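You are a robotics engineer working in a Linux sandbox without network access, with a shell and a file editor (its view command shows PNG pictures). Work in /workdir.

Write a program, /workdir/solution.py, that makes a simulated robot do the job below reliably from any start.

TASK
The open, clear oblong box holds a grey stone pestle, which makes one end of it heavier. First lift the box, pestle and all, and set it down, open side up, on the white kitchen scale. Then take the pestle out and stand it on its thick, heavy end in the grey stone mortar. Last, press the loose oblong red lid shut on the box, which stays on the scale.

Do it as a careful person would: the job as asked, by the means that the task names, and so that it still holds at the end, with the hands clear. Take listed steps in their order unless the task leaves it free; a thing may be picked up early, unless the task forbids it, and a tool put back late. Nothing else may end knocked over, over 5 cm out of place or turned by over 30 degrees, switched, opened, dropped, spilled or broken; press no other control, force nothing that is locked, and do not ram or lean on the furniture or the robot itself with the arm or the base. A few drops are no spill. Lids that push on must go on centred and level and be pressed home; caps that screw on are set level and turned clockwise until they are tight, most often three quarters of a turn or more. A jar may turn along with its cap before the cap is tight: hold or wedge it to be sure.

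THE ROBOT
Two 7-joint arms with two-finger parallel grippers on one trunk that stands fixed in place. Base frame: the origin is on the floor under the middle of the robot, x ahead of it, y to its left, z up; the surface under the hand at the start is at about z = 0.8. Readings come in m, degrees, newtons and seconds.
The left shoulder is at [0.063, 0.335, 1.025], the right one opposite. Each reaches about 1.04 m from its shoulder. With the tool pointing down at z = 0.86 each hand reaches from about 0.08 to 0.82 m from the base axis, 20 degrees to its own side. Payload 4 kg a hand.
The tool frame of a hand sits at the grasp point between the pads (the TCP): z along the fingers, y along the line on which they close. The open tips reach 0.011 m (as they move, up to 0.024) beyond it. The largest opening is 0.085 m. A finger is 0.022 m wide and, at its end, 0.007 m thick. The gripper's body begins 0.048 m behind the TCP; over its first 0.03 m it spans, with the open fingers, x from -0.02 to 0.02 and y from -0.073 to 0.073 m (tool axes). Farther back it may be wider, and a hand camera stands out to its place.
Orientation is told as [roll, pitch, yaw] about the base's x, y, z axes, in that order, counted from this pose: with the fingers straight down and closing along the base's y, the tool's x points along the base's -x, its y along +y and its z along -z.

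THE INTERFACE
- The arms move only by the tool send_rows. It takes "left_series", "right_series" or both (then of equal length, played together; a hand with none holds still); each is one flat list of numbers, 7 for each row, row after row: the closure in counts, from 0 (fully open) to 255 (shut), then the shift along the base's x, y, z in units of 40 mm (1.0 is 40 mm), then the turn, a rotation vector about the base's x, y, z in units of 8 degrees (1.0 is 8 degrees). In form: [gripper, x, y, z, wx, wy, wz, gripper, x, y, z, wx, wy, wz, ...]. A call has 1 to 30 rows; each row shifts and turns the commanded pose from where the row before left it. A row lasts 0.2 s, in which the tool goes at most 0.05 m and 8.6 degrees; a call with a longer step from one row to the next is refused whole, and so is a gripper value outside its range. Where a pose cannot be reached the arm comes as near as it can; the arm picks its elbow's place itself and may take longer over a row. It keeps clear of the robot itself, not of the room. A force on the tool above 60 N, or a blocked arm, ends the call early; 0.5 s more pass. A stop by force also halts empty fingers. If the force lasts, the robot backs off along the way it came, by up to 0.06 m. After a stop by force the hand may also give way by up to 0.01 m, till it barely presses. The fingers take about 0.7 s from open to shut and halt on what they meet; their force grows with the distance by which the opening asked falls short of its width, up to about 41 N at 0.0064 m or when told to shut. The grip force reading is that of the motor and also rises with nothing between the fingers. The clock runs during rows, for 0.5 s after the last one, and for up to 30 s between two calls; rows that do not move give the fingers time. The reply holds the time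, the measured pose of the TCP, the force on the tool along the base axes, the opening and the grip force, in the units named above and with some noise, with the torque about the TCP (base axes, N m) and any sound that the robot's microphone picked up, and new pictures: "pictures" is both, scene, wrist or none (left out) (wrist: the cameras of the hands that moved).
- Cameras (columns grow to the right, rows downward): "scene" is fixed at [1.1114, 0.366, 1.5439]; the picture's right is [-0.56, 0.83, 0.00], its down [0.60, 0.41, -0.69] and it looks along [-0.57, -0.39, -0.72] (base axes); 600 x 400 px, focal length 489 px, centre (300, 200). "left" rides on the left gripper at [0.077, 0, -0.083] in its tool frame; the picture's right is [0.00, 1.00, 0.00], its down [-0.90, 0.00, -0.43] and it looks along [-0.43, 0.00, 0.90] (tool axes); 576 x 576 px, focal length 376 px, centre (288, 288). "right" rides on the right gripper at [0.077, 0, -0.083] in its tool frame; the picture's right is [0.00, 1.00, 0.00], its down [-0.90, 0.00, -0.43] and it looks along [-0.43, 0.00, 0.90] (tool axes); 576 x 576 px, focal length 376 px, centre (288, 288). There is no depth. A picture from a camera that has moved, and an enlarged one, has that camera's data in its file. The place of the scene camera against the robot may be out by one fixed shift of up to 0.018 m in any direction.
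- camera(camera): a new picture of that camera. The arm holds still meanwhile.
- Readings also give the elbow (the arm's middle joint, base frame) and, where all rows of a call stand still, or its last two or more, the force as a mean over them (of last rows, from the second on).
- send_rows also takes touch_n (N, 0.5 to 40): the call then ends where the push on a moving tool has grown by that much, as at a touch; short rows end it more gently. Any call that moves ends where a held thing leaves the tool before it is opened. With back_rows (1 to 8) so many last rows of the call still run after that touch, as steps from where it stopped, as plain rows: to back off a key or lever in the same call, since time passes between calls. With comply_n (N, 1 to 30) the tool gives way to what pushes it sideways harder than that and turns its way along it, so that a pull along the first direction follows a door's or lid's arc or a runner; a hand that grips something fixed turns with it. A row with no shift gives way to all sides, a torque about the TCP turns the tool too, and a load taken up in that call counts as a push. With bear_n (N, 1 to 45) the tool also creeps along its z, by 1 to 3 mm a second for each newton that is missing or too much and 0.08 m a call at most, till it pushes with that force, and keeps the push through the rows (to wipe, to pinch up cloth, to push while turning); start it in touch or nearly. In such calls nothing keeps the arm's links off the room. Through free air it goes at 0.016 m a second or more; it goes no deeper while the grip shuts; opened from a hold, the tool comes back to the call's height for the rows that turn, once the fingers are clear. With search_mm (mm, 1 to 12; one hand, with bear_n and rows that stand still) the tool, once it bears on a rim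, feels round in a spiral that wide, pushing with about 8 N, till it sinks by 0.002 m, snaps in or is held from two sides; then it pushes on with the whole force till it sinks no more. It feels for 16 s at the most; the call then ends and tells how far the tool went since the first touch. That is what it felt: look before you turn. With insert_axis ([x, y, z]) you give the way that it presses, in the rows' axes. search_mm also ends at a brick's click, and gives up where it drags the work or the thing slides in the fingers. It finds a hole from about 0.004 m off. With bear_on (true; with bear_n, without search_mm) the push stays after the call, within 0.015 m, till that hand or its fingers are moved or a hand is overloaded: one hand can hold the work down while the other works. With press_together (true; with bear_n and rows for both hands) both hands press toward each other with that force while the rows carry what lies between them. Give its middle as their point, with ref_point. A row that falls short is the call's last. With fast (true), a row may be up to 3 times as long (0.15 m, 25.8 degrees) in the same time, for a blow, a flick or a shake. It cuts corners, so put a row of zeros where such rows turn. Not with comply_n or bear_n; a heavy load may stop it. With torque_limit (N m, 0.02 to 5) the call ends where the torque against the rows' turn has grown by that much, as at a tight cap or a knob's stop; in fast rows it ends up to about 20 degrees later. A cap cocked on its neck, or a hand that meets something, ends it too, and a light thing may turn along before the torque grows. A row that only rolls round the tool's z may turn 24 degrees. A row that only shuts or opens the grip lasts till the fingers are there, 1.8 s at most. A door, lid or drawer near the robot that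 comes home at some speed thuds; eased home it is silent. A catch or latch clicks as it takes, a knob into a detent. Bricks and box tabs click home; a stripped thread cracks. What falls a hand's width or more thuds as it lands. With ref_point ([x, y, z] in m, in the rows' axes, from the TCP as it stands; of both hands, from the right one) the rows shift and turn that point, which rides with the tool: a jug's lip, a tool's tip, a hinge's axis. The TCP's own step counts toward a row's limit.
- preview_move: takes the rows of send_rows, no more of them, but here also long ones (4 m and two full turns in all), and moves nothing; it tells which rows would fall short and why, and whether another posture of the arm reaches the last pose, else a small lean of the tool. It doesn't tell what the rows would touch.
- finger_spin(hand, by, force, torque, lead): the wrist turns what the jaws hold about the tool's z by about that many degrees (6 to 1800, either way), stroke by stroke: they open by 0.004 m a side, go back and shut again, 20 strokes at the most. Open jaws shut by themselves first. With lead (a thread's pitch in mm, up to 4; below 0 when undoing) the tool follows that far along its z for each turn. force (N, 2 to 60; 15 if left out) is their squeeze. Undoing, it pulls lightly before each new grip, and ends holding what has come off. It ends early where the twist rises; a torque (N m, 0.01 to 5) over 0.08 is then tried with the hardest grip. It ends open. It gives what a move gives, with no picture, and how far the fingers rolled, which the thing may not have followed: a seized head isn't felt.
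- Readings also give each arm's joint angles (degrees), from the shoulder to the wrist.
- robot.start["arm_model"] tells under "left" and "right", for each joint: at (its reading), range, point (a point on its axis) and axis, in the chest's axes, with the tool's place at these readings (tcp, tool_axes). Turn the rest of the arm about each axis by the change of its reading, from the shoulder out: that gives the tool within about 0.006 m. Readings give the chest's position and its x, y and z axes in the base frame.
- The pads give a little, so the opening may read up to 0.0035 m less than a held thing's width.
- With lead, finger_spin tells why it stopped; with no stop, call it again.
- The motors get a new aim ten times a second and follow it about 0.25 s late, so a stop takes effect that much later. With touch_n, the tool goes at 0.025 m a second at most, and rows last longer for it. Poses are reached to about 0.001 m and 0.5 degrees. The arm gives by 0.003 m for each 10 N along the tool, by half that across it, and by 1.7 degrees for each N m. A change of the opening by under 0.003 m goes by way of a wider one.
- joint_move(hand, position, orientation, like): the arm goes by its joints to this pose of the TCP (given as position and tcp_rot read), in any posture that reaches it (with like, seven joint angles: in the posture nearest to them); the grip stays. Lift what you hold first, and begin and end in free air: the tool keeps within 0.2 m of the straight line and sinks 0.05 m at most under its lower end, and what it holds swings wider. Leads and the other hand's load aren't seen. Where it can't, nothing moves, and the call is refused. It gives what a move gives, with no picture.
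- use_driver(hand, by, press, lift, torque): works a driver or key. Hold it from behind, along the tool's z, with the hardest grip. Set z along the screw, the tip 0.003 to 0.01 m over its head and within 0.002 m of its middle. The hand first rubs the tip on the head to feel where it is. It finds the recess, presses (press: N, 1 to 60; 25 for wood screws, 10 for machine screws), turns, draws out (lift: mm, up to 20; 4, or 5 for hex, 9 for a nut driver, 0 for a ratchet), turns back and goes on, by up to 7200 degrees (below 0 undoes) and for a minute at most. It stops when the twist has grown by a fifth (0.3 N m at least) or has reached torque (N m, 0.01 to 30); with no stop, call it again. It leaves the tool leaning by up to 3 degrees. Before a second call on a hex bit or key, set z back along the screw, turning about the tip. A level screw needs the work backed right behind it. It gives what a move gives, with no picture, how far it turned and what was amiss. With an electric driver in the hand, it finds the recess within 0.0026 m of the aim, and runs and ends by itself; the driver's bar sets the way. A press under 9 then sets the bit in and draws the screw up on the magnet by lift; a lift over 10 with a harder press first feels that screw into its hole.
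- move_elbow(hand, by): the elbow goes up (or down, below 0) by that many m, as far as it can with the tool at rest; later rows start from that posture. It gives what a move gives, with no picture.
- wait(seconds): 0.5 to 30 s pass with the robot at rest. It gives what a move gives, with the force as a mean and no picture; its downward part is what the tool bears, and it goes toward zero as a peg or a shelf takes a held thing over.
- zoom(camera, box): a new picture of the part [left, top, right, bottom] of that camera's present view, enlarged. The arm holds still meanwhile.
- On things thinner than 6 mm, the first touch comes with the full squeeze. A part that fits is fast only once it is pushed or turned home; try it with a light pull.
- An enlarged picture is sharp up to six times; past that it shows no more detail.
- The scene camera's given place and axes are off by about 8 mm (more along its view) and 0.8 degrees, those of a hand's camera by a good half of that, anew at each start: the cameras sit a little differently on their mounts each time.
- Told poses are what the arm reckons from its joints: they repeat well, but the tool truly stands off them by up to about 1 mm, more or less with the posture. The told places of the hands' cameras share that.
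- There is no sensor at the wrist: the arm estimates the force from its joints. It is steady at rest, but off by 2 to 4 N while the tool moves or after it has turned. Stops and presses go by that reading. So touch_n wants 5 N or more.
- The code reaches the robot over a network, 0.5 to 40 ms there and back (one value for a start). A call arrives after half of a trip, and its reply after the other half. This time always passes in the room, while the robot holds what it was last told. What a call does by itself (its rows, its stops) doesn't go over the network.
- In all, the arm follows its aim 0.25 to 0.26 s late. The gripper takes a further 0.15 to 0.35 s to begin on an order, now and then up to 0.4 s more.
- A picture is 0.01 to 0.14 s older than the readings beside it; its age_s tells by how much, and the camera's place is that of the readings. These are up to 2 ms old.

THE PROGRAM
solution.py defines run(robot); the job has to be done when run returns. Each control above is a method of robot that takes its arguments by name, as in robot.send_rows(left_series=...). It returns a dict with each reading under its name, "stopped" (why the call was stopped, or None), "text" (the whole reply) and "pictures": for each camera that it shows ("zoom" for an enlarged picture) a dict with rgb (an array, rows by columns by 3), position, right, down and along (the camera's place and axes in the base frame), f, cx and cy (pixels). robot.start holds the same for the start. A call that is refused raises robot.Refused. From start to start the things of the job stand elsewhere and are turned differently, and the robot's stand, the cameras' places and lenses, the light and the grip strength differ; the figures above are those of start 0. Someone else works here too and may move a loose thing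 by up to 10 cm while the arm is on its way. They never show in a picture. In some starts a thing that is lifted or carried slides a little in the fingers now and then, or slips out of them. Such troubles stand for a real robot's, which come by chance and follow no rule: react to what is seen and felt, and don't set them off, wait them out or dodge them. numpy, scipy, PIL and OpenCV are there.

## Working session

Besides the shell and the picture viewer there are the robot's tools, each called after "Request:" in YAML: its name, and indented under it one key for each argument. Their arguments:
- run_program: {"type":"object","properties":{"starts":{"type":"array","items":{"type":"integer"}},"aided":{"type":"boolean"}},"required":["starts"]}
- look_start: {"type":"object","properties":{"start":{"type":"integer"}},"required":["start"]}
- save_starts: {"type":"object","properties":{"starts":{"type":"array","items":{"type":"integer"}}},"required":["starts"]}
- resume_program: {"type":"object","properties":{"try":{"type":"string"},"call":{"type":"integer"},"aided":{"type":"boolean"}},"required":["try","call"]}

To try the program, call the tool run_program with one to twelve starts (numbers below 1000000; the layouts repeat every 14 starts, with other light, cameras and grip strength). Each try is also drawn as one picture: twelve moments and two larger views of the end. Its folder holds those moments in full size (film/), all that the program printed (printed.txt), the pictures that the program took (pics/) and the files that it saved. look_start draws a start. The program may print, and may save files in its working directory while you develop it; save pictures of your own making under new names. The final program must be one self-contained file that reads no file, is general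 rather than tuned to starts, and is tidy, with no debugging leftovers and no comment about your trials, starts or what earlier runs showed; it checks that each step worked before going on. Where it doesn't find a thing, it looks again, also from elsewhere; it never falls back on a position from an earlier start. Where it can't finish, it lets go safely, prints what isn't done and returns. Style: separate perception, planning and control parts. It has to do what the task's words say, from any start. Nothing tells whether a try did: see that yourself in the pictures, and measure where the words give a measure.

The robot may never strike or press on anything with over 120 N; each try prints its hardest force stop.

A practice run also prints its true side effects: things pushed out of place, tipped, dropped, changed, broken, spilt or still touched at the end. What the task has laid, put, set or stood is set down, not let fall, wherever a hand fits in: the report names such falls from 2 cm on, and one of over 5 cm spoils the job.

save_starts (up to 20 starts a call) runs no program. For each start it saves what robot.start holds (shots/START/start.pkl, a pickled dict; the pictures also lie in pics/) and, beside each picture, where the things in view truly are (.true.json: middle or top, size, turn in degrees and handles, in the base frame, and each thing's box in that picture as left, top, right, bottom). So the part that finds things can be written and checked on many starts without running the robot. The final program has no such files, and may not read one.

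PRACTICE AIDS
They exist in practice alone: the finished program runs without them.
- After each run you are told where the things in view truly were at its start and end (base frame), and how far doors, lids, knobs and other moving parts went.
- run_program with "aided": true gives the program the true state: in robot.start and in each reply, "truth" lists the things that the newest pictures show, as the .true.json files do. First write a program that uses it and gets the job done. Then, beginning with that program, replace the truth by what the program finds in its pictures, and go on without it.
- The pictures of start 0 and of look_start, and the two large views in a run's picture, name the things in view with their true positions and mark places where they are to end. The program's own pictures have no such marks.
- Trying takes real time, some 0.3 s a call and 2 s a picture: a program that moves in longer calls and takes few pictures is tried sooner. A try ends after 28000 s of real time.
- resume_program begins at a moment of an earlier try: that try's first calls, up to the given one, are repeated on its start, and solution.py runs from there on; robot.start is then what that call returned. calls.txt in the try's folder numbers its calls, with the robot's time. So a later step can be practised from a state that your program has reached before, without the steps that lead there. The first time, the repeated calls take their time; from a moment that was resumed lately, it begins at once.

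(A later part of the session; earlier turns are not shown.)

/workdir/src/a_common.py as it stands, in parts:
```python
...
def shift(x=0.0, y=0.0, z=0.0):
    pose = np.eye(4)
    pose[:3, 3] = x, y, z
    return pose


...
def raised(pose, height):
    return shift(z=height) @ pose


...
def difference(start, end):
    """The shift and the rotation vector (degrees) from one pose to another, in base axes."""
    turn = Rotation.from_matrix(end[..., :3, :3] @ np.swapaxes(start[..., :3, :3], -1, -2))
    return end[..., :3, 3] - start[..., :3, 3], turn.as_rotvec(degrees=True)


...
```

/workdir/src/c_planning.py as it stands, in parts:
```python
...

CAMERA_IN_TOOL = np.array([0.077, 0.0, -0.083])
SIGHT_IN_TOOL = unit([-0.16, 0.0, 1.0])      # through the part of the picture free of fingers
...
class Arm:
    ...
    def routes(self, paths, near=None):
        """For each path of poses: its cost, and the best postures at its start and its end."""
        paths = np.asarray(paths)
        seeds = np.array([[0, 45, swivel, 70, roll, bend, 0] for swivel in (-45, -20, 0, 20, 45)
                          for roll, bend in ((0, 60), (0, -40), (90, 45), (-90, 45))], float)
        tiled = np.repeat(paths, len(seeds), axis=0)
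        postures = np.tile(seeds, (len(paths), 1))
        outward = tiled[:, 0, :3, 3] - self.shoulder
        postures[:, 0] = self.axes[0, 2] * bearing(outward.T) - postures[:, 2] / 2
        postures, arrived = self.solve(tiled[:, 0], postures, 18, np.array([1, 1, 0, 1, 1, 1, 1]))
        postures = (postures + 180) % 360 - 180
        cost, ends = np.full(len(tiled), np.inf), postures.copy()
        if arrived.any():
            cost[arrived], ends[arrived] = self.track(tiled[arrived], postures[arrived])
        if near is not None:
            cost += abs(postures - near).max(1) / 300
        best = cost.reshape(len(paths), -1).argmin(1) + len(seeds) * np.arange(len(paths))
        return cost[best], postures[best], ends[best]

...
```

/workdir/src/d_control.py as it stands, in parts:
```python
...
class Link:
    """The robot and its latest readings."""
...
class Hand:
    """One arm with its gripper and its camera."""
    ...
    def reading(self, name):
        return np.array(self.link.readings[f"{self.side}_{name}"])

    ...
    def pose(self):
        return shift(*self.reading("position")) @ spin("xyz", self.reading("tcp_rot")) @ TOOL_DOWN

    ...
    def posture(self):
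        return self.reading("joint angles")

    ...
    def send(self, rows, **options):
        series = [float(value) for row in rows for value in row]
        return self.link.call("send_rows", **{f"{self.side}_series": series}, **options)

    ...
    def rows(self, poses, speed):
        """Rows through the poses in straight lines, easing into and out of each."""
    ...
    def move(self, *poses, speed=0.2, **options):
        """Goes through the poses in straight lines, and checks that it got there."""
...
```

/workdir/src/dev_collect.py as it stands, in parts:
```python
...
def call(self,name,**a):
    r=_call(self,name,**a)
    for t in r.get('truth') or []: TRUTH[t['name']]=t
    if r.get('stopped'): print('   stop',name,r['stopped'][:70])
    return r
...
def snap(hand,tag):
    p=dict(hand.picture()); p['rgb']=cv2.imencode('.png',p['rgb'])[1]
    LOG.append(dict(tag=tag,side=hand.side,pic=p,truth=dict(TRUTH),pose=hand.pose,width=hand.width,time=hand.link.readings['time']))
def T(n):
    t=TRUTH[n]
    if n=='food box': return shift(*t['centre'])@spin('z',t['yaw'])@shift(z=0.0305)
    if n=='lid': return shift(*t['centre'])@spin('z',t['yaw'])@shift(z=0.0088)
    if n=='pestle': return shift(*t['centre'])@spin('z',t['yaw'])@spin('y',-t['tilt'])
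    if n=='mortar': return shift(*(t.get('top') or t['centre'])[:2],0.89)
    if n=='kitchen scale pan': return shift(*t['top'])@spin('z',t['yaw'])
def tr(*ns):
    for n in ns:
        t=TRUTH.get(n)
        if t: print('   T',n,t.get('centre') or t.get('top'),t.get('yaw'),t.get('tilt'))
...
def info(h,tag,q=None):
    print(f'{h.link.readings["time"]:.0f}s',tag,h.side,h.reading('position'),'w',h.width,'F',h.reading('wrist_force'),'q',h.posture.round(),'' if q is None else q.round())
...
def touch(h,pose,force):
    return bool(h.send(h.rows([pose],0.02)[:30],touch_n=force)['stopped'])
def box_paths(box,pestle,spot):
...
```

```bash
cd /workdir && ls src runs/021_start0 && python3 - <<'E'
import re
s=open('src/dev_collect.py').read()
s=s.replace("if n=='mortar': return shift(*t['top'])@shift(z=0.066)","if n=='mortar': return shift(*(t.get('top') or t['centre'])[:2],0.89)")
open('src/dev_collect.py','w').write(s)
E
cat src/a_common.py src/c_planning.py src/d_control.py src/dev_collect.py > solution.py
```

```text
runs/021_start0:
calls.txt
film
film.png
log.pkl
pics
printed.txt
solution.py

src:
a_common.py
c_planning.py
d_control.py
dev_collect.py
```

Request:
run_program:
  starts: [0]
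  aided: true

```text
start 0: the program ran to its end; ended at 79 s after 62 calls; force stops 0; side effects: pestle is still touched; picture: runs/022_start0/film.png
truly, at the start (base frame, m): food box middle [0.647, 0.225, 0.83], turned -139.0 degrees; kitchen scale pan top [0.522, 0.016, 0.818], turned -135.0 degrees; pestle middle [0.646, 0.224, 0.843], turned -130.0 degrees; mortar top [0.965, -0.069, 0.824], turned 120.0 degrees; tongs middle [0.347, -0.114, 0.815], turned -43.0 degrees; kitchen scale middle [0.509, 0.028, 0.809], turned -135.0 degrees; kitchen scale tare button middle [0.409, 0.05, 0.819], slid to -0.0 (shut 0.0, open 0.002); soup spoon middle [0.534, -0.194, 0.809], turned -131.0 degrees; bean tub lid middle [0.711, -0.166, 0.897], turned -135.0 degrees; leaf shred middle [0.724, 0.39, 0.801]; leaf shred middle [0.73, 0.381, 0.801]; bean tub middle [0.711, -0.166, 0.85], turned -135.0 degrees; steel mixing bowl middle [0.622, -0.339, 0.845], turned -135.0 degrees; lid middle [0.757, 0.092, 0.818], turned -135.0 degrees; glass paste bowl middle [0.888, 0.293, 0.832], turned -135.0 degrees; starch tub lid middle [0.827, -0.261, 0.897], turned -135.0 degrees
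truly, at the end (base frame, m): food box middle [0.522, 0.015, 0.848], turned -104.0 degrees; pestle middle [0.964, -0.068, 0.899], turned -167.0 degrees; mortar top [0.965, -0.069, 0.824], turned 120.0 degrees; mortar middle [0.965, -0.069, 0.845], turned 120.0 degrees; starch tub lid middle [0.827, -0.261, 0.897], turned -135.0 degrees; starch tub middle [0.827, -0.261, 0.85], turned -135.0 degrees; bean tub lid middle [0.711, -0.166, 0.897], turned -135.0 degrees; lid middle [0.757, 0.092, 0.818], turned -135.0 degrees; bean tub middle [0.711, -0.166, 0.85], turned -135.0 degrees; banana leaf middle [1.186, 0.137, 0.801], its own corners [[1.227, 0.272, 0.801], [1.046, 0.115, 0.801], [1.145, 0.001, 0.801], [1.326, 0.159, 0.801]], 100% lying open; banana leaf middle [1.204, 0.123, 0.808], its own corners [[1.234, 0.279, 0.819], [1.048, 0.065, 0.821], [1.169, -0.04, 0.821], [1.355, 0.174, 0.82]], 76% lying open; glass paste bowl middle [0.888, 0.293, 0.832], turned -135.0 degrees; steel mixing bowl middle [0.622, -0.339, 0.845], turned -135.0 degrees
truly, parts that move: kitchen scale tare button slides from 0 (shut) to 2 (open) mm: -0 at the start, -0 to -0 on the way, -0 at the end
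ft [0.5279 0.1472 1.0658] w 0.0853 F [3.  2.5 1.4] q [19. 20. -3. 79.  1. 72.  3.] [19. 20. -2. 79.  0. 72.  4.]
   T food box [0.647, 0.225, 0.83] -139.0 0
   T pestle [0.646, 0.224, 0.843] -130.0 18
   T mortar [0.965, -0.069, 0.824] 120.0 None
   T lid [0.757, 0.092, 0.818] -135.0 0
   T kitchen scale pan [0.522, 0.016, 0.818] -135.0 None
yaws [0.41 0.26 0.49 1.05 0.59 0.46 0.49 0.92 1.04  inf  inf  inf] {'left': np.float64(0.00017577307735652106), 'right': np.float64(4.425363156943788e-05)} 1.9
   T food box [0.647, 0.225, 0.83] -139.0 0
40s box pinch left [0.6136 0.2465 0.858 ] w 0.0067 F [-1.9 -2.   3. ] q [  8.  43.  -0.  79.  -1.  57. -48.] 
41s box lifted left [0.6095 0.2502 0.899 ] w 0.0067 F [-1.5 -2.4 -6.8] q [  9.  41.   1.  74.   0.  66. -50.] 
   T food box [0.643, 0.229, 0.87] -139.0 8
   T pestle [0.644, 0.226, 0.883] -127.0 20
   T food box [0.519, 0.016, 0.877] -105.0 6
   T kitchen scale pan [0.522, 0.016, 0.818] -135.0 None
46s box down left [0.4799 0.014  0.8771] w 0.0067 F [-0.4 -0.5  4.8] q [  42.   37.    8.   86.   -5.   56. -108.] 
50s box set left [0.4797 0.0174 1.0155] w 0.0248 F [-1.2  0.3 -1.6] q [  41.   32.    9.   69.   -5.   81. -108.] [  41.   31.    8.   70.   -4.   80. -108.]
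   T food box [0.522, 0.015, 0.848] -104.0 0
   T pestle [0.523, 0.013, 0.861] -95.0 18
   aim [0.522 0.016 0.879] -105.0
64s pestle at left [0.5239 0.0221 0.8693] w 0.0429 F [-1.5 -1.8 -0.7] q [ 13.  41.  -3.  94. -45.  48. -68.] 
   aim [0.5238 0.0224 0.8695]
68s pestle lifted left [0.5241 0.0213 1.0603] w 0.0284 F [ 0.2 -1.8 -3.6] q [ 16.  27.   1.  78. -37.  72. -89.] [ 16.  27.   1.  78. -37.  72. -89.]
   T food box [0.522, 0.015, 0.848] -104.0 0
   T pestle [0.524, 0.012, 1.052] -95.0 18
75s turned left [ 0.877  -0.0284  1.052 ] w 0.0275 F [-1.1 -5.1 -5.1] q [ 23.  50.  -0.  69.   2. -12.  -2.] [ 23.  50.   0.  69.   4. -12.  -4.]
   T pestle [0.871, -0.07, 1.042] -161.0 90
   T mortar [0.965, -0.069, 0.845] 120.0 0
Traceback (most recent call last):
  File "solution.py", line 477, in run
    try: job(robot)
         ~~~^^^^^^^
  File "solution.py", line 454, in job
    h.move(p[1],raised(p[2],0.025),speed=0.15); touch(h,raised(p[2],-0.01),9); info(h,'pestle down'); snap(h,'pestle_down'); tr('pestle')
    ~~~~~~^^^^^^^^^^^^^^^^^^^^^^^^^^^^^^^^^^^^
  File "solution.py", line 296, in move
    raise Trouble(f"the {self.side} hand fell {distance:.3f} m, {angle:.0f} degrees short")
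<run_path>.Trouble: the left hand fell 0.013 m, 1 degrees short
```

```bash
cd /workdir && tail -8 runs/022_start0/calls.txt; ls runs/022_start0/pics | grep png | tr '\n' ' '
```

```text
55 67.7 s send_rows
56 67.7 s camera
57 71.1 s joint_move
58 75.1 s joint_move
59 75.1 s camera
60 76.2 s send_rows
61 76.3 s camera
62 78.7 s send_rows
000_left.png 000_right.png 000_scene.png 004_left.png 006_left.png 008_left.png 011_left.png 013_left.png 015_left.png 018_left.png 020_left.png 022_left.png 024_left.png 027_left.png 029_left.png 031_left.png 035_left.png 037_left.png 042_left.png 045_left.png 050_left.png 052_left.png 054_left.png 059_left.png 064_left.png 066_left.png 070_left.png 073_left.png 
```

View /workdir/runs/022_start0/film.png

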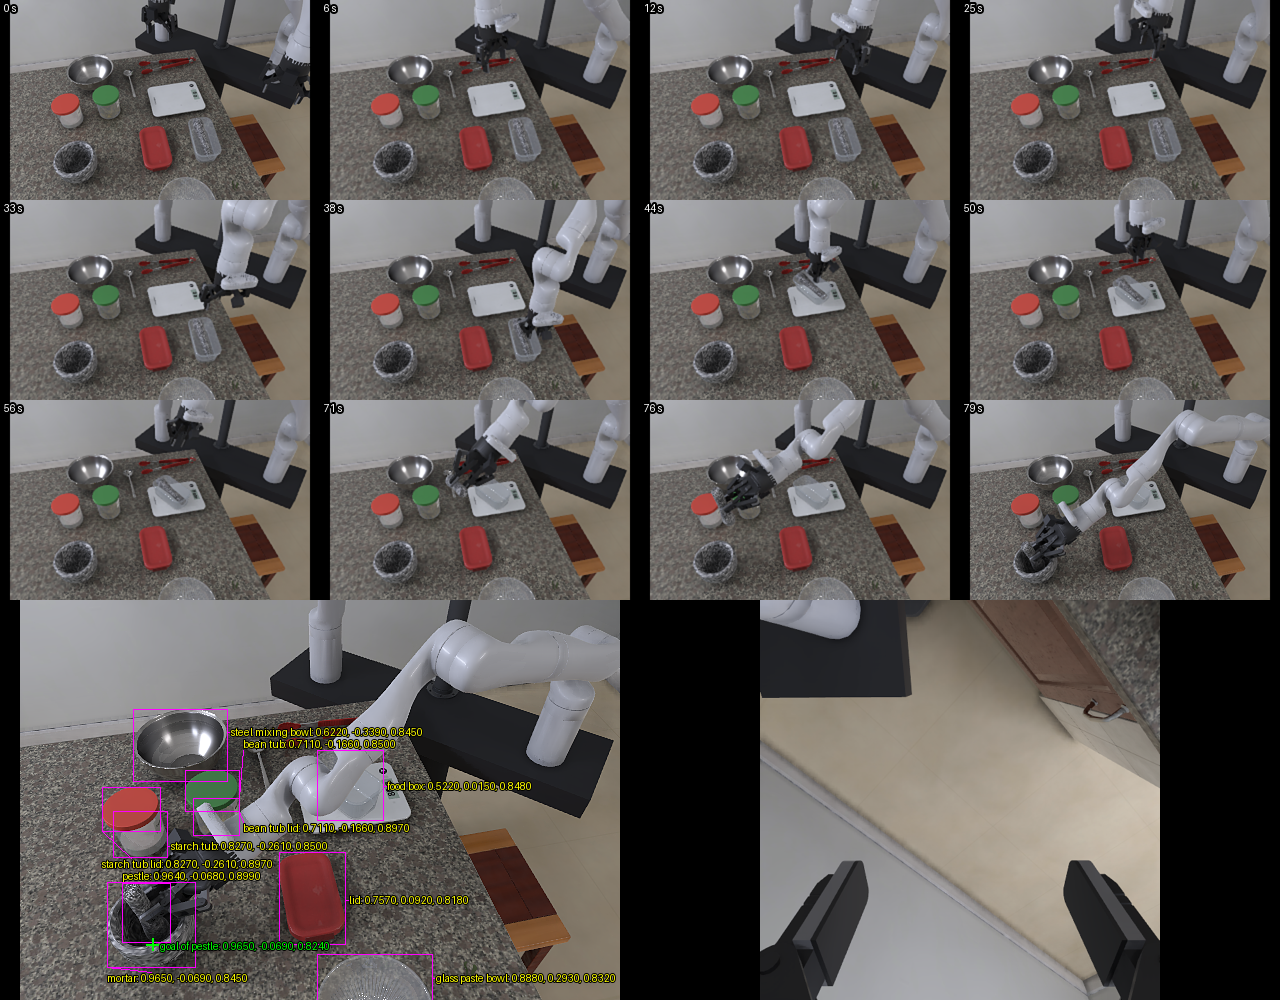

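```bash
cd /workdir && python3 - <<'E'
import pickle
s=pickle.load(open('shots/0/start.pkl','rb'))
d={k:s[k] for k in ('arm_model','chest position','chest axes')}
open('src/dev_model.py','w').write('\nMODEL=%r\n'%d)
E
cat > tmp/x.py <<'E'
def run(robot):
    for k,v in MODEL.items(): robot.start.setdefault(k,v)
    link=Link(robot); h=Hand(link,'left'); h.closure=255
    P=h.pose; print(P)
    F=shift(0.9650-0.011*0.91,-0.069+0.011*0.41,0.906)@shift(*-P[:3,3])@P
    def show(tag,goal,r=None):
        print(tag,'err mm',(h.pose[:3,3]-goal[:3,3])*1000,'ang',difference(goal,h.pose)[1].round(1),'F',h.reading('wrist_force'),'q',h.posture.round(),'t',link.readings['time'], '' if r is None else r['text'][:160].split('time:')[0])
    r=h.send(h.rows([raised(F,0.1),raised(F,0.025)],0.15)); show('a',raised(F,0.025),r); snap(h,'x'); tr('pestle')
    link.call('wait',seconds=1); show('wait',raised(F,0.025))
    r=h.send(h.rows([raised(F,0.1)],0.15)); show('up',raised(F,0.1),r)
    link.call('wait',seconds=1); show('wait',raised(F,0.1))
    r=h.send(h.rows([raised(F,0.025)],0.1)); show('down',raised(F,0.025),r)
    link.call('wait',seconds=1); show('wait',raised(F,0.025));snap(h,'x'); tr('pestle')
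E
cat src/a_common.py src/c_planning.py src/d_control.py src/dev_collect.py src/dev_model.py tmp/x.py > solution.py
```

```text
(no output)
```

Request:
resume_program:
  try: "022_start0"
  call: 60
  aided: true

```text
start 0: the program ran to its end; ended at 86 s after 8 calls; force stops 0; side effects: pestle is still touched; picture: runs/023_start0/film.png
truly, at the start (base frame, m): food box middle [0.647, 0.225, 0.83], turned -139.0 degrees; kitchen scale pan top [0.522, 0.016, 0.818], turned -135.0 degrees; pestle middle [0.646, 0.224, 0.843], turned -130.0 degrees; mortar top [0.965, -0.069, 0.824], turned 120.0 degrees; tongs middle [0.347, -0.114, 0.815], turned -43.0 degrees; kitchen scale middle [0.509, 0.028, 0.809], turned -135.0 degrees; kitchen scale tare button middle [0.409, 0.05, 0.819], slid to -0.0 (shut 0.0, open 0.002); soup spoon middle [0.534, -0.194, 0.809], turned -131.0 degrees; bean tub lid middle [0.711, -0.166, 0.897], turned -135.0 degrees; leaf shred middle [0.724, 0.39, 0.801]; leaf shred middle [0.73, 0.381, 0.801]; bean tub middle [0.711, -0.166, 0.85], turned -135.0 degrees; steel mixing bowl middle [0.622, -0.339, 0.845], turned -135.0 degrees; lid middle [0.757, 0.092, 0.818], turned -135.0 degrees; glass paste bowl middle [0.888, 0.293, 0.832], turned -135.0 degrees; starch tub lid middle [0.827, -0.261, 0.897], turned -135.0 degrees
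truly, at the end (base frame, m): food box middle [0.522, 0.015, 0.848], turned -104.0 degrees; pestle middle [0.965, -0.068, 0.912], turned -64.0 degrees; mortar top [0.965, -0.069, 0.824], turned 120.0 degrees; mortar middle [0.965, -0.069, 0.845], turned 120.0 degrees; starch tub lid middle [0.827, -0.261, 0.897], turned -135.0 degrees; starch tub middle [0.827, -0.261, 0.85], turned -135.0 degrees; bean tub lid middle [0.711, -0.166, 0.897], turned -135.0 degrees; lid middle [0.757, 0.092, 0.818], turned -135.0 degrees; bean tub middle [0.711, -0.166, 0.85], turned -135.0 degrees; banana leaf middle [1.186, 0.137, 0.801], its own corners [[1.227, 0.272, 0.801], [1.046, 0.115, 0.801], [1.145, 0.001, 0.801], [1.326, 0.159, 0.801]], 100% lying open; banana leaf middle [1.204, 0.123, 0.808], its own corners [[1.234, 0.279, 0.819], [1.048, 0.065, 0.821], [1.169, -0.04, 0.821], [1.355, 0.174, 0.82]], 76% lying open; glass paste bowl middle [0.888, 0.293, 0.832], turned -135.0 degrees; steel mixing bowl middle [0.622, -0.339, 0.845], turned -135.0 degrees
truly, parts that move: kitchen scale tare button slides from 0 (shut) to 2 (open) mm: -0 at the start, -0 to -0 on the way, -0 at the end; top island drawer unit drawer slides from 0 (shut) to 475 (open) mm: 0 at the start, 0 to 0 on the way, 0 at the end; second island drawer unit drawer slides from 0 (shut) to 475 (open) mm: 0 at the start, 0 to 0 on the way, 0 at the end
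[[ 0.2647 -0.4131  0.8714  0.861 ]
 [-0.1201 -0.9107 -0.3953 -0.0658]
 [ 0.9568 -0.     -0.2907  1.0527]
 [ 0.      0.      0.      1.    ]]
a err mm [ -2.09   0.69 -13.  ] ang [0.2 0.6 0. ] F [-2.7 -3.7 -3.2] q [ 23.  72.  -2.  45.   3. -10.  -1.] t 78.6 
   T pestle [0.963, -0.068, 0.899] -174.0 90
wait err mm [ -2.09   0.59 -12.5 ] ang [0.3 0.6 0. ] F [-2.6 -4.1 -4.1] q [23. 72. -2. 45.  3. -9. -1.] t 80.2 
   stop send_rows stopped in row 4 (left hand): the arm was blocked; the commanded pose 
up err mm [ -3.19   0.59 -81.2 ] ang [ 1.8  4.8 -0. ] F [-3.9 -1.6 -3.7] q [23. 71. -3. 42.  3. -1. -1.] t 82.0 
wait err mm [ -3.69   0.89 -85.2 ] ang [1.9 5.  0. ] F [-2.3 -2.6 -3.3] q [23. 71. -3. 42.  3. -1. -1.] t 83.5 
down err mm [-0.59  0.39 -0.8 ] ang [ 0.1 -0.2 -0. ] F [-0.8 -3.3 -2.9] q [23. 72. -2. 45.  3. -9. -1.] t 84.4 
wait err mm [-0.59  0.39 -0.5 ] ang [ 0.1 -0.1 -0.1] F [-1.4 -4.2 -2.8] q [23. 72. -2. 45.  3. -9. -1.] t 86.0 
   T pestle [0.965, -0.068, 0.912] -64.0 90
```

```bash
cd /workdir && cat > tmp/x.py <<'E'
def run(robot):
    for k,v in MODEL.items(): robot.start.setdefault(k,v)
    link=Link(robot); h=Hand(link,'left'); h.closure=255
    P=h.pose
    F=shift(0.9650-0.011*0.91,-0.069+0.011*0.41,0.906)@shift(*-P[:3,3])@P
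    def mv(tag,goal,speed):
        rows=h.rows([goal],speed)[:30]
        r=h.send(rows)
        print(tag,len(rows),'err mm',((h.pose[:3,3]-goal[:3,3])*1000).round(1),'ang',difference(goal,h.pose)[1].round(1),'F',h.reading('wrist_force'),'q',h.posture,'elb',h.reading('elbow'),'t',link.readings['time'], r['stopped'] or '', r['text'].split('time:')[0][:300])
    mv('above',raised(F,0.1),0.1)
    mv('up',raised(F,0.15),0.1)
    mv('down',raised(F,0.1),0.1)
    mv('down',raised(F,0.06),0.05)
    mv('up',raised(F,0.1),0.05)
    mv('down',raised(F,0.03),0.05)
    mv('up slow',raised(F,0.06),0.02)
    mv('up',raised(F,0.1),0.05)
    mv('back',raised(F,0.1)@shift(z=-0.1),0.05)
    mv('up',raised(F,0.2)@shift(z=-0.1),0.15)
E
cat src/a_common.py src/c_planning.py src/d_control.py src/dev_collect.py src/dev_model.py tmp/x.py > solution.py
```

```text
(no output)
```

Request:
resume_program:
  try: "022_start0"
  call: 60
  aided: true

```text
start 0: the program ran to its end; ended at 98 s after 10 calls; force stops 0; side effects: pestle is still touched; picture: runs/024_start0/film.png
truly, at the start (base frame, m): food box middle [0.647, 0.225, 0.83], turned -139.0 degrees; kitchen scale pan top [0.522, 0.016, 0.818], turned -135.0 degrees; pestle middle [0.646, 0.224, 0.843], turned -130.0 degrees; mortar top [0.965, -0.069, 0.824], turned 120.0 degrees; tongs middle [0.347, -0.114, 0.815], turned -43.0 degrees; kitchen scale middle [0.509, 0.028, 0.809], turned -135.0 degrees; kitchen scale tare button middle [0.409, 0.05, 0.819], slid to -0.0 (shut 0.0, open 0.002); soup spoon middle [0.534, -0.194, 0.809], turned -131.0 degrees; bean tub lid middle [0.711, -0.166, 0.897], turned -135.0 degrees; leaf shred middle [0.724, 0.39, 0.801]; leaf shred middle [0.73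, 0.381, 0.801]; bean tub middle [0.711, -0.166, 0.85], turned -135.0 degrees; steel mixing bowl middle [0.622, -0.339, 0.845], turned -135.0 degrees; lid middle [0.757, 0.092, 0.818], turned -135.0 degrees; glass paste bowl middle [0.888, 0.293, 0.832], turned -135.0 degrees; starch tub lid middle [0.827, -0.261, 0.897], turned -135.0 degrees
truly, at the end (base frame, m): food box middle [0.522, 0.015, 0.848], turned -104.0 degrees; kitchen scale pan top [0.522, 0.016, 0.818], turned -135.0 degrees; pestle middle [0.878, -0.029, 1.123], turned -25.0 degrees; mortar top [0.965, -0.069, 0.824], turned 120.0 degrees; mortar middle [0.965, -0.069, 0.845], turned 120.0 degrees; bean tub lid middle [0.711, -0.166, 0.897], turned -135.0 degrees; starch tub lid middle [0.827, -0.261, 0.897], turned -135.0 degrees; lid middle [0.757, 0.092, 0.818], turned -135.0 degrees; bean tub middle [0.711, -0.166, 0.85], turned -135.0 degrees; starch tub middle [0.827, -0.261, 0.85], turned -135.0 degrees; glass paste bowl middle [0.888, 0.293, 0.832], turned -135.0 degrees
truly, parts that move: kitchen scale tare button slides from 0 (shut) to 2 (open) mm: -0 at the start, -0 to -0 on the way, -0 at the end
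above 7 err mm [-0.2 -0.4 -0.5] ang [-0.  0.  0.] F [-0.9 -3.1 -2.9] q [22.7 66.  -2.3 42.6  3.2 -1.7 -1. ] elb [0.4168 0.1858 1.1959] t 78.2  
   stop send_rows stopped in row 4 (left hand): the arm was blocked; the commanded pose 
up 4 err mm [  0.2  -0.7 -33.6] ang [ 0.8  2.1 -0.1] F [-0.8 -3.5 -3. ] q [22.6 65.2 -3.  39.2  3.3  4.9 -0.7] elb [0.415  0.1889 1.2019] t 80.0 stopped in row 4 (left hand): the arm was blocked; the commanded pose is now the measured one 
down 1 err mm [ -0.5   0.8 -10.1] ang [-0.   0.4  0. ] F [-2.1 -3.5 -5.5] q [22.5 66.5 -2.6 43.1  3.2 -2.3 -0.8] elb [0.4179 0.1869 1.193 ] t 80.7  
down 4 err mm [-0.5 -1.  -5. ] ang [0.4 0.  0. ] F [-3.5 -2.  -3.5] q [23.1 69.1 -1.4 43.9  2.7 -5.9 -0.9] elb [0.424  0.181  1.1751] t 82.1  
   stop send_rows stopped in row 6 (left hand): the arm was blocked; the commanded pose 
up 6 err mm [ -1.1   1.8 -48.7] ang [1.2 2.7 0. ] F [ 0.  -2.3 -4.2] q [22.5 68.9 -2.6 42.3  3.2 -1.3 -0.7] elb [0.4251 0.1851 1.1761] t 84.3 stopped in row 6 (left hand): the arm was blocked; the commanded pose is now the measured one 
down 4 err mm [ 0.3  1.  -3.2] ang [0.3 0.4 0.1] F [-1.4 -4.8 -2.3] q [22.8 71.3 -1.8 44.1  2.9 -8.  -0.8] elb [0.4292 0.1809 1.1599] t 86.4  
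   stop send_rows stopped in row 10 (left hand): the arm was blocked; the commanded pose
up slow 10 err mm [ -2.3   0.8 -35.1] ang [0.6 1.9 0. ] F [-0.3 -3.4 -2.4] q [22.8 70.9 -2.2 43.8  2.8 -5.8 -0.9] elb [0.4289 0.181  1.162 ] t 89.4 stopped in row 10 (left hand): the arm was blocked; the commanded pose is now the measured one 
   stop send_rows stopped in row 9 (left hand): the arm was blocked; the commanded pose 
up 9 err mm [ -4.4   1.7 -79. ] ang [1.7 4.5 0. ] F [-1.5 -3.4 -4.3] q [22.6 70.6 -2.5 42.6  2.9 -1.5 -0.7] elb [0.428  0.1821 1.165 ] t 92.3 stopped in row 9 (left hand): the arm was blocked; the commanded pose is now the measured one 
back 16 err mm [-1.   0.2 -5.3] ang [ 0.3 -0.   0.1] F [-0.7 -2.4 -3.3] q [ 22.8  50.3  -1.   73.2   1.7 -16.5  -0.4] elb [0.3599 0.2089 1.294 ] t 96.8  
up 5 err mm [ 0.4 -0.1  0.3] ang [-0.1 -0.2  0.1] F [-2.5 -4.7 -3.2] q [22.2 43.7 -2.1 65.8  2.1 -2.7 -0.5] elb [0.3309 0.2251 1.3289] t 98.4
```

```bash
cd /workdir && cat runs/024_start0/printed.txt
```

```text
above 7 err mm [-0.2 -0.4 -0.5] ang [-0.  0.  0.] F [-0.9 -3.1 -2.9] q [22.7 66.  -2.3 42.6  3.2 -1.7 -1. ] elb [0.4168 0.1858 1.1959] t 78.2  
   stop send_rows stopped in row 4 (left hand): the arm was blocked; the commanded pose 
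up 4 err mm [  0.2  -0.7 -33.6] ang [ 0.8  2.1 -0.1] F [-0.8 -3.5 -3. ] q [22.6 65.2 -3.  39.2  3.3  4.9 -0.7] elb [0.415  0.1889 1.2019] t 80.0 stopped in row 4 (left hand): the arm was blocked; the commanded pose is now the measured one 
down 1 err mm [ -0.5   0.8 -10.1] ang [-0.   0.4  0. ] F [-2.1 -3.5 -5.5] q [22.5 66.5 -2.6 43.1  3.2 -2.3 -0.8] elb [0.4179 0.1869 1.193 ] t 80.7  
down 4 err mm [-0.5 -1.  -5. ] ang [0.4 0.  0. ] F [-3.5 -2.  -3.5] q [23.1 69.1 -1.4 43.9  2.7 -5.9 -0.9] elb [0.424  0.181  1.1751] t 82.1  
   stop send_rows stopped in row 6 (left hand): the arm was blocked; the commanded pose 
up 6 err mm [ -1.1   1.8 -48.7] ang [1.2 2.7 0. ] F [ 0.  -2.3 -4.2] q [22.5 68.9 -2.6 42.3  3.2 -1.3 -0.7] elb [0.4251 0.1851 1.1761] t 84.3 stopped in row 6 (left hand): the arm was blocked; the commanded pose is now the measured one 
down 4 err mm [ 0.3  1.  -3.2] ang [0.3 0.4 0.1] F [-1.4 -4.8 -2.3] q [22.8 71.3 -1.8 44.1  2.9 -8.  -0.8] elb [0.4292 0.1809 1.1599] t 86.4  
   stop send_rows stopped in row 10 (left hand): the arm was blocked; the commanded pose
up slow 10 err mm [ -2.3   0.8 -35.1] ang [0.6 1.9 0. ] F [-0.3 -3.4 -2.4] q [22.8 70.9 -2.2 43.8  2.8 -5.8 -0.9] elb [0.4289 0.181  1.162 ] t 89.4 stopped in row 10 (left hand): the arm was blocked; the commanded pose is now the measured one 
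   stop send_rows stopped in row 9 (left hand): the arm was blocked; the commanded pose 
up 9 err mm [ -4.4   1.7 -79. ] ang [1.7 4.5 0. ] F [-1.5 -3.4 -4.3] q [22.6 70.6 -2.5 42.6  2.9 -1.5 -0.7] elb [0.428  0.1821 1.165 ] t 92.3 stopped in row 9 (left hand): the arm was blocked; the commanded pose is now the measured one 
back 16 err mm [-1.   0.2 -5.3] ang [ 0.3 -0.   0.1] F [-0.7 -2.4 -3.3] q [ 22.8  50.3  -1.   73.2   1.7 -16.5  -0.4] elb [0.3599 0.2089 1.294 ] t 96.8  
up 5 err mm [ 0.4 -0.1  0.3] ang [-0.1 -0.2  0.1] F [-2.5 -4.7 -3.2] q [22.2 43.7 -2.1 65.8  2.1 -2.7 -0.5] elb [0.3309 0.2251 1.3289] t 98.4  
```

```bash
cd /workdir
python3 - <<'E'
s=open('src/c_planning.py').read()
s=s.replace("""        if near is not None:
            cost +=""","""        reach = np.linalg.norm(tiled[:, :, :2, 3] - self.shoulder[:2], axis=2).max(1)
        cost += (np.maximum(0, reach - EASY_REACH) / 0.1) ** 2
        if near is not None:
            cost +=""")
s=s.replace("CAMERA_IN_TOOL = np","EASY_REACH = 0.85                            # farther out the shoulder is slow to lift\nCAMERA_IN_TOOL = np",1)
open('src/c_planning.py','w').write(s)
s=open('src/dev_collect.py').read()
s=s.replace("h.move(p[1],raised(p[2],0.025),speed=0.15); touch","h.move(p[1],speed=0.12); h.move(raised(p[2],0.04),speed=0.06); info(h,'pestle above'); touch")
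s=s.replace("h.rows([pose],0.02)[:30]","h.rows([pose],0.022)[:30]")
open('src/dev_collect.py','w').write(s)
E
cat src/a_common.py src/c_planning.py src/d_control.py src/dev_collect.py > solution.py
```

```text
(no output)
```

Request:
run_program:
  starts: [0,7]
  aided: true

```text
start 0: the program ran to its end; ended at 119 s after 85 calls; force stops 0; side effects: none; picture: runs/025_start0/film.png
truly, at the start (base frame, m): food box middle [0.647, 0.225, 0.83], turned -139.0 degrees; kitchen scale pan top [0.522, 0.016, 0.818], turned -135.0 degrees; pestle middle [0.646, 0.224, 0.843], turned -130.0 degrees; mortar top [0.965, -0.069, 0.824], turned 120.0 degrees; tongs middle [0.347, -0.114, 0.815], turned -43.0 degrees; kitchen scale middle [0.509, 0.028, 0.809], turned -135.0 degrees; kitchen scale tare button middle [0.409, 0.05, 0.819], slid to -0.0 (shut 0.0, open 0.002); soup spoon middle [0.534, -0.194, 0.809], turned -131.0 degrees; bean tub lid middle [0.711, -0.166, 0.897], turned -135.0 degrees; leaf shred middle [0.724, 0.39, 0.801]; leaf shred middle [0.73, 0.381, 0.801]; bean tub middle [0.711, -0.166, 0.85], turned -135.0 degrees; steel mixing bowl middle [0.622, -0.339, 0.845], turned -135.0 degrees; lid middle [0.757, 0.092, 0.818], turned -135.0 degrees; glass paste bowl middle [0.888, 0.293, 0.832], turned -135.0 degrees; starch tub lid middle [0.827, -0.261, 0.897], turned -135.0 degrees
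truly, at the end (base frame, m): food box middle [0.53, 0.015, 0.848], turned 44.0 degrees; kitchen scale pan top [0.522, 0.016, 0.818], turned -135.0 degrees; pestle middle [0.963, -0.07, 0.899], turned 25.0 degrees; mortar top [0.965, -0.069, 0.824], turned 120.0 degrees; mortar middle [0.965, -0.069, 0.845], turned 120.0 degrees; starch tub lid middle [0.827, -0.261, 0.897], turned -135.0 degrees; starch tub middle [0.827, -0.261, 0.85], turned -135.0 degrees; bean tub lid middle [0.711, -0.166, 0.897], turned -135.0 degrees; bean tub middle [0.711, -0.166, 0.85], turned -135.0 degrees; lid middle [0.757, 0.092, 0.818], turned -135.0 degrees; steel mixing bowl middle [0.622, -0.339, 0.845], turned -135.0 degrees; soup spoon middle [0.534, -0.194, 0.809], turned -131.0 degrees; kitchen scale middle [0.509, 0.028, 0.809], turned -135.0 degrees; banana leaf middle [1.186, 0.137, 0.801], its own corners [[1.227, 0.272, 0.801], [1.046, 0.115, 0.801], [1.145, 0.001, 0.801], [1.326, 0.159, 0.801]], 100% lying open; glass paste bowl middle [0.888, 0.293, 0.832], turned -135.0 degrees; banana leaf middle [1.204, 0.123, 0.808], its own corners [[1.234, 0.279, 0.819], [1.048, 0.065, 0.821], [1.169, -0.04, 0.821], [1.355, 0.174, 0.82]], 76% lying open
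truly, parts that move: kitchen scale tare button slides from 0 (shut) to 2 (open) mm: -0 at the start, -0 to -0 on the way, -0 at the end
0.6594 0.1898 0.8579] w 0.0073 F [-2.6  1.3  6.5] q [ 21.  52.  17.  61. -13.  69. -44.] 
52s box lifted left [0.6604 0.1855 0.8996] w 0.0067 F [-1.2  0.  -6.7] q [ 21.  48.  18.  60. -15.  72. -43.] 
   T food box [0.642, 0.22, 0.872] -141.0 8
   T pestle [0.641, 0.219, 0.885] -134.0 20
   T food box [0.524, 0.022, 0.867] 45.0 7
   T kitchen scale pan [0.522, 0.016, 0.818] -135.0 None
   stop send_rows stopped in row 9 (left hand): the force on the tool changed by as much
60s box down left [0.5047 0.0519 0.8844] w 0.0073 F [ 0.7  1.5 -2.8] q [ 16.  39. -26.  86.  19.  57.  88.] 
62s box set left [0.5008 0.0534 1.022 ] w 0.0248 F [-1.7  1.5 -2.2] q [ 16.  33. -29.  70.  15.  80.  92.] [ 18.  33. -25.  70.  13.  81.  93.]
   T food box [0.531, 0.016, 0.848] 44.0 0
   T pestle [0.531, 0.018, 0.861] 53.0 18
   aim [0.522 0.016 0.879] 45.0
76s cal right [0.4486 0.01   1.0648] w 0.0853 F [ 0.5  2.  -1.2] q [55. 22. 21. 77. -8. 74.  1.] [56. 22. 22. 77. -8. 74.  0.]
93s pestle at right [0.5247 0.0101 0.8699] w 0.0432 F [0.  1.4 1.3] q [ 26.  33.  -4. 112. -76.  12. -84.] 
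   aim [0.5253 0.0105 0.8695]
97s pestle lifted right [0.5254 0.0111 1.0594] w 0.0284 F [ 1.   0.7 -4.2] q [  48.   17.   26.   96.  -35.   42. -132.] [  49.   17.   27.   96.  -36.   42. -131.]
   T food box [0.53, 0.015, 0.848] 44.0 0
   T pestle [0.532, 0.019, 1.051] 54.0 18
105s turned right [ 0.8784 -0.1134  1.0527] w 0.0284 F [ 3.2  2.2 -2.2] q [  9.  45.   2.  79.  49. -24. -43.] [  8.  45.   0.  79.  49. -24. -42.]
   T pestle [0.905, -0.146, 1.045] -179.0 90
   T mortar [0.965, -0.069, 0.845] 120.0 0
110s pestle above right [ 0.9545 -0.0745  0.9474] w 0.0284 F [ 3.4  1.2 -2.9] q [ 11.  64.   1.  59.  47. -22. -42.] 
113s pestle down right [ 0.955  -0.074   0.9064] w 0.0284 F [-1.6  0.1  4.2] q [ 13.  68.   4.  59.  39. -26. -36.] 
   T pestle [0.965, -0.069, 0.899] 24.0 91
Traceback (most recent call last):
  File "solution.py", line 480, in run
    try: job(robot)
         ~~~^^^^^^^
  File "solution.py", line 458, in job
    h.grip(h.width+0.008); h.grip(0.055); h.move(h.pose@shift(z=-0.09),speed=0.1); h.move(p[4]); snap(h,'stood'); h.move(p[4]@shift(y=0.04)); snap(h,'stood2'); info(h,'stood',e); tr('pestle')
                                          ~~~~~~^^^^^^^^^^^^^^^^^^^^^^^^^^^^^^^^^
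  File "solution.py", line 299, in move
    raise Trouble(f"the {self.side} hand fell {distance:.3f} m, {angle:.0f} degrees short")
<run_path>.Trouble: the right hand fell 0.009 m, 0 degrees short

start 7: the program ran to its end; ended at 133 s after 100 calls; force stops 0; side effects: none; picture: runs/025_start7/film.png
truly, at the start (base frame, m): food box middle [0.717, 0.225, 0.83], turned -139.0 degrees; kitchen scale pan top [0.593, 0.016, 0.818], turned -135.0 degrees; pestle middle [0.717, 0.224, 0.843], turned -130.0 degrees; mortar top [0.977, 0.024, 0.824], turned 166.0 degrees; tongs middle [0.417, -0.114, 0.815], turned -43.0 degrees; kitchen scale tare button middle [0.48, 0.05, 0.819], slid to -0.0 (shut 0.0, open 0.002); kitchen scale middle [0.58, 0.028, 0.809], turned -135.0 degrees; soup spoon middle [0.605, -0.194, 0.809], turned -131.0 degrees; bean tub lid middle [0.781, -0.166, 0.897], turned -135.0 degrees; bean tub middle [0.781, -0.166, 0.85], turned -135.0 degrees; steel mixing bowl middle [0.693, -0.339, 0.845], turned -135.0 degrees
truly, at the end (base frame, m): food box middle [0.592, 0.016, 0.848], turned -104.0 degrees; pestle middle [0.974, 0.025, 0.899], turned -21.0 degrees; mortar top [0.977, 0.024, 0.824], turned 166.0 degrees; lid middle [0.592, 0.016, 0.877], turned -103.0 degrees; kitchen scale middle [0.58, 0.028, 0.809], turned -135.0 degrees; kitchen scale tare button middle [0.48, 0.05, 0.819], slid to -0.0 (shut 0.0, open 0.002); bean tub lid middle [0.781, -0.166, 0.897], turned -135.0 degrees; tongs middle [0.417, -0.114, 0.815], turned -43.0 degrees; soup spoon middle [0.605, -0.194, 0.809], turned -131.0 degrees; bean tub middle [0.781, -0.166, 0.85], turned -135.0 degrees; steel mixing bowl middle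 [0.693, -0.339, 0.845], turned -135.0 degrees; mortar middle [0.977, 0.024, 0.845], turned 166.0 degrees; starch tub lid middle [0.898, -0.261, 0.897], turned -135.0 degrees
truly, parts that move: kitchen scale tare button slides from 0 (shut) to 2 (open) mm: -0 at the start, -0 to -0 on the way, -0 at the end
lifted left [0.5972 0.0242 1.0599] w 0.0283 F [-3.   1.8 -1.9] q [ 13.  38.   0.  61. -36.  79. -92.] [ 13.  38.   1.  61. -36.  79. -92.]
   T food box [0.594, 0.016, 0.848] -104.0 0
   T pestle [0.596, 0.015, 1.052] -94.0 18
83s turned left [0.8854 0.0543 1.0515] w 0.0283 F [-4.3  4.   3.6] q [ 19.  47.   1.  75.  -1. -15.   1.] [ 18.  47.   0.  75.  -1. -15.   1.]
   T pestle [0.883, 0.013, 1.046] -113.0 90
   T mortar [0.977, 0.024, 0.845] 166.0 0
88s pestle above left [0.967  0.0274 0.9457] w 0.0283 F [-6.1  3.7  2.1] q [ 19.  67.   0.  53.  -1. -12.   1.] 
   stop send_rows stopped in row 13 (left hand): the force on the tool changed by as muc
91s pestle down left [0.968  0.0272 0.9052] w 0.0283 F [ 3.1 -0.8  0.4] q [ 19.  70.   0.  52.  -1. -16.   1.] 
   T pestle [0.978, 0.024, 0.899] -126.0 90
99s stood left [0.8734 0.0177 1.0611] w 0.0543 F [ 2.4 -1.1 -1.3] q [ 26.  47.   6.  75.  -7. -15.   2.] [ 18.  46.  -0.  75.  -1. -14.   2.]
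   T pestle [0.974, 0.025, 0.899] -21.0 93
lid variant 26 lean -20
   T lid [0.827, 0.092, 0.818] -135.0 0
   T food box [0.594, 0.016, 0.848] -104.0 0
113s lid at left [0.7659 0.042  0.8488] w 0.0244 F [-2.7  2.7  0.4] q [ 19.  60.  -0.  47. -10.  55.  31.] 
   aim [0.7654 0.0418 0.8487]
115s lid pinch left [0.7649 0.041  0.849 ] w 0.012 F [-2.2  1.5  2.5] q [ 18.  60.  -0.  47. -10.  55.  31.] 
   T lid [0.827, 0.091, 0.818] -135.0 0
118s lid over left [ 0.5673 -0.0584  0.9358] w 0.012 F [0.  2.1 0.2] q [ 52.  38.  18.  78.  -3.  47. -24.] 
   T lid [0.594, 0.016, 0.905] -104.0 0
   T lid [0.593, 0.016, 0.884] -104.0 5
   T lid [0.593, 0.016, 0.879] -103.0 0
   T food box [0.593, 0.016, 0.848] -104.0 0
132s pressed left [0.5934 0.0157 0.9053] w 0.0 F [-6.   3.1 24.2] q [30. 49. -1. 58.  1. 73. 14.] 
Traceback (most recent call last):
  File "solution.py", line 480, in run
    try: job(robot)
         ~~~^^^^^^^
  File "solution.py", line 477, in job
    _,i,q,e=choose([h],paths); h.go(q,0.95); h.move(raised(paths[i][1],0.03)); touch(h,raised(paths[i][1],0.0),38); info(h,'pressed'); h.move(raised(paths[i][0],0.05)); snap(h,'end'); tr('lid','food box','pestle')
                                                                                                                                       ~~~~~~^^^^^^^^^^^^^^^^^^^^^^^^^^
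  File "solution.py", line 299, in move
    raise Trouble(f"the {self.side} hand fell {distance:.3f} m, {angle:.0f} degrees short")
<run_path>.Trouble: the left hand fell 0.018 m, 1 degrees short
```

```bash
cd /workdir; for r in runs/025*; do echo $r; tail -n +7 $r/printed.txt | cut -c1-170; done
```

```text
runs/025_start0
yaws [2.04 1.89 2.12 1.7  1.68 1.76 1.5  1.57 1.69  inf  inf  inf] {'left': np.float64(1.629711795123289), 'right': np.float64(0.6483622173002845)} 1.9
   T food box [0.647, 0.225, 0.83] -139.0 0
   stop send_rows stopped in row 9 (left hand): the force on the tool changed by as much
41s box blocked left [0.6659 0.1856 0.8656] w 0.0257 F [ 0.3 -1.2 -0.5] q [ 21.  52.  18.  60. -15.  70. -46.] 
   T food box [0.643, 0.227, 0.83] -141.0 0
50s box pinch left [0.6594 0.1898 0.8579] w 0.0073 F [-2.6  1.3  6.5] q [ 21.  52.  17.  61. -13.  69. -44.] 
52s box lifted left [0.6604 0.1855 0.8996] w 0.0067 F [-1.2  0.  -6.7] q [ 21.  48.  18.  60. -15.  72. -43.] 
   T food box [0.642, 0.22, 0.872] -141.0 8
   T pestle [0.641, 0.219, 0.885] -134.0 20
   T food box [0.524, 0.022, 0.867] 45.0 7
   T kitchen scale pan [0.522, 0.016, 0.818] -135.0 None
   stop send_rows stopped in row 9 (left hand): the force on the tool changed by as much
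60s box down left [0.5047 0.0519 0.8844] w 0.0073 F [ 0.7  1.5 -2.8] q [ 16.  39. -26.  86.  19.  57.  88.] 
62s box set left [0.5008 0.0534 1.022 ] w 0.0248 F [-1.7  1.5 -2.2] q [ 16.  33. -29.  70.  15.  80.  92.] [ 18.  33. -25.  70.  13.  81.  93.]
   T food box [0.531, 0.016, 0.848] 44.0 0
   T pestle [0.531, 0.018, 0.861] 53.0 18
   aim [0.522 0.016 0.879] 45.0
76s cal right [0.4486 0.01   1.0648] w 0.0853 F [ 0.5  2.  -1.2] q [55. 22. 21. 77. -8. 74.  1.] [56. 22. 22. 77. -8. 74.  0.]
93s pestle at right [0.5247 0.0101 0.8699] w 0.0432 F [0.  1.4 1.3] q [ 26.  33.  -4. 112. -76.  12. -84.] 
   aim [0.5253 0.0105 0.8695]
97s pestle lifted right [0.5254 0.0111 1.0594] w 0.0284 F [ 1.   0.7 -4.2] q [  48.   17.   26.   96.  -35.   42. -132.] [  49.   17.   27.   96.  -36.   42. -131.]
   T food box [0.53, 0.015, 0.848] 44.0 0
   T pestle [0.532, 0.019, 1.051] 54.0 18
105s turned right [ 0.8784 -0.1134  1.0527] w 0.0284 F [ 3.2  2.2 -2.2] q [  9.  45.   2.  79.  49. -24. -43.] [  8.  45.   0.  79.  49. -24. -42.]
   T pestle [0.905, -0.146, 1.045] -179.0 90
   T mortar [0.965, -0.069, 0.845] 120.0 0
110s pestle above right [ 0.9545 -0.0745  0.9474] w 0.0284 F [ 3.4  1.2 -2.9] q [ 11.  64.   1.  59.  47. -22. -42.] 
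113s pestle down right [ 0.955  -0.074   0.9064] w 0.0284 F [-1.6  0.1  4.2] q [ 13.  68.   4.  59.  39. -26. -36.] 
   T pestle [0.965, -0.069, 0.899] 24.0 91
Traceback (most recent call last):
  File "solution.py", line 480, in run
    try: job(robot)
         ~~~^^^^^^^
  File "solution.py", line 458, in job
    h.grip(h.width+0.008); h.grip(0.055); h.move(h.pose@shift(z=-0.09),speed=0.1); h.move(p[4]); snap(h,'stood'); h.move(p[4]@shift(y=0.04)); snap(h,'stood2'); info(h,'st
                                          ~~~~~~^^^^^^^^^^^^^^^^^^^^^^^^^^^^^^^^^
  File "solution.py", line 299, in move
    raise Trouble(f"the {self.side} hand fell {distance:.3f} m, {angle:.0f} degrees short")
<run_path>.Trouble: the right hand fell 0.009 m, 0 degrees short
runs/025_start7
yaws [3.93 1.47 1.66 2.11 2.25 3.11 4.02 4.04 3.57  inf  inf  inf] {'left': np.float64(1.0093197210731168), 'right': np.float64(1.4801446127105045)} 1.7
   T food box [0.717, 0.225, 0.83] -139.0 0
49s box pinch left [0.6838 0.2462 0.8587] w 0.0067 F [-0.1  0.4  5.4] q [  7.  52.   0.  59.  -1.  68. -48.] 
50s box lifted left [0.6797 0.2512 0.8982] w 0.0067 F [ 0.2 -0.5 -3.3] q [  8.  51.   1.  54.  -0.  76. -48.] 
   T food box [0.713, 0.23, 0.87] -139.0 8
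   T pestle [0.714, 0.228, 0.883] -127.0 20
   T food box [0.591, 0.018, 0.876] -105.0 6
   T kitchen scale pan [0.593, 0.016, 0.818] -135.0 None
55s box down left [0.5529 0.0148 0.8772] w 0.0067 F [-1.9 -0.6  6.4] q [  38.   45.   10.   72.   -7.   63. -103.] 
59s box set left [0.5489 0.0171 1.0147] w 0.0249 F [-0.6  1.  -2.1] q [  37.   41.   10.   52.   -7.   89. -103.] [  36.   40.    8.   54.   -5.   87. -104.]
   T food box [0.595, 0.015, 0.848] -104.0 0
   T pestle [0.596, 0.014, 0.861] -95.0 18
   aim [0.593 0.016 0.879] -105.0
72s pestle at left [0.5963 0.0231 0.8691] w 0.0428 F [0.5 1.8 2.6] q [ 12.  48.  -3.  78. -40.  56. -74.] 
   aim [0.5968 0.0234 0.8695]
76s pestle lifted left [0.5972 0.0242 1.0599] w 0.0283 F [-3.   1.8 -1.9] q [ 13.  38.   0.  61. -36.  79. -92.] [ 13.  38.   1.  61. -36.  79. -92.]
   T food box [0.594, 0.016, 0.848] -104.0 0
   T pestle [0.596, 0.015, 1.052] -94.0 18
83s turned left [0.8854 0.0543 1.0515] w 0.0283 F [-4.3  4.   3.6] q [ 19.  47.   1.  75.  -1. -15.   1.] [ 18.  47.   0.  75.  -1. -15.   1.]
   T pestle [0.883, 0.013, 1.046] -113.0 90
   T mortar [0.977, 0.024, 0.845] 166.0 0
88s pestle above left [0.967  0.0274 0.9457] w 0.0283 F [-6.1  3.7  2.1] q [ 19.  67.   0.  53.  -1. -12.   1.] 
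   stop send_rows stopped in row 13 (left hand): the force on the tool changed by as muc
91s pestle down left [0.968  0.0272 0.9052] w 0.0283 F [ 3.1 -0.8  0.4] q [ 19.  70.   0.  52.  -1. -16.   1.] 
   T pestle [0.978, 0.024, 0.899] -126.0 90
99s stood left [0.8734 0.0177 1.0611] w 0.0543 F [ 2.4 -1.1 -1.3] q [ 26.  47.   6.  75.  -7. -15.   2.] [ 18.  46.  -0.  75.  -1. -14.   2.]
   T pestle [0.974, 0.025, 0.899] -21.0 93
lid variant 26 lean -20
   T lid [0.827, 0.092, 0.818] -135.0 0
   T food box [0.594, 0.016, 0.848] -104.0 0
113s lid at left [0.7659 0.042  0.8488] w 0.0244 F [-2.7  2.7  0.4] q [ 19.  60.  -0.  47. -10.  55.  31.] 
   aim [0.7654 0.0418 0.8487]
115s lid pinch left [0.7649 0.041  0.849 ] w 0.012 F [-2.2  1.5  2.5] q [ 18.  60.  -0.  47. -10.  55.  31.] 
   T lid [0.827, 0.091, 0.818] -135.0 0
118s lid over left [ 0.5673 -0.0584  0.9358] w 0.012 F [0.  2.1 0.2] q [ 52.  38.  18.  78.  -3.  47. -24.] 
   T lid [0.594, 0.016, 0.905] -104.0 0
   T lid [0.593, 0.016, 0.884] -104.0 5
   T lid [0.593, 0.016, 0.879] -103.0 0
   T food box [0.593, 0.016, 0.848] -104.0 0
132s pressed left [0.5934 0.0157 0.9053] w 0.0 F [-6.   3.1 24.2] q [30. 49. -1. 58.  1. 73. 14.] 
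Traceback (most recent call last):
  File "solution.py", line 480, in run
    try: job(robot)
         ~~~^^^^^^^
  File "solution.py", line 477, in job
    _,i,q,e=choose([h],paths); h.go(q,0.95); h.move(raised(paths[i][1],0.03)); touch(h,raised(paths[i][1],0.0),38); info(h,'pressed'); h.move(raised(paths[i][0],0.05)); s
                                                                                                                                       ~~~~~~^^^^^^^^^^^^^^^^^^^^^^^^^^
  File "solution.py", line 299, in move
    raise Trouble(f"the {self.side} hand fell {distance:.3f} m, {angle:.0f} degrees short")
<run_path>.Trouble: the left hand fell 0.018 m, 1 degrees short
```

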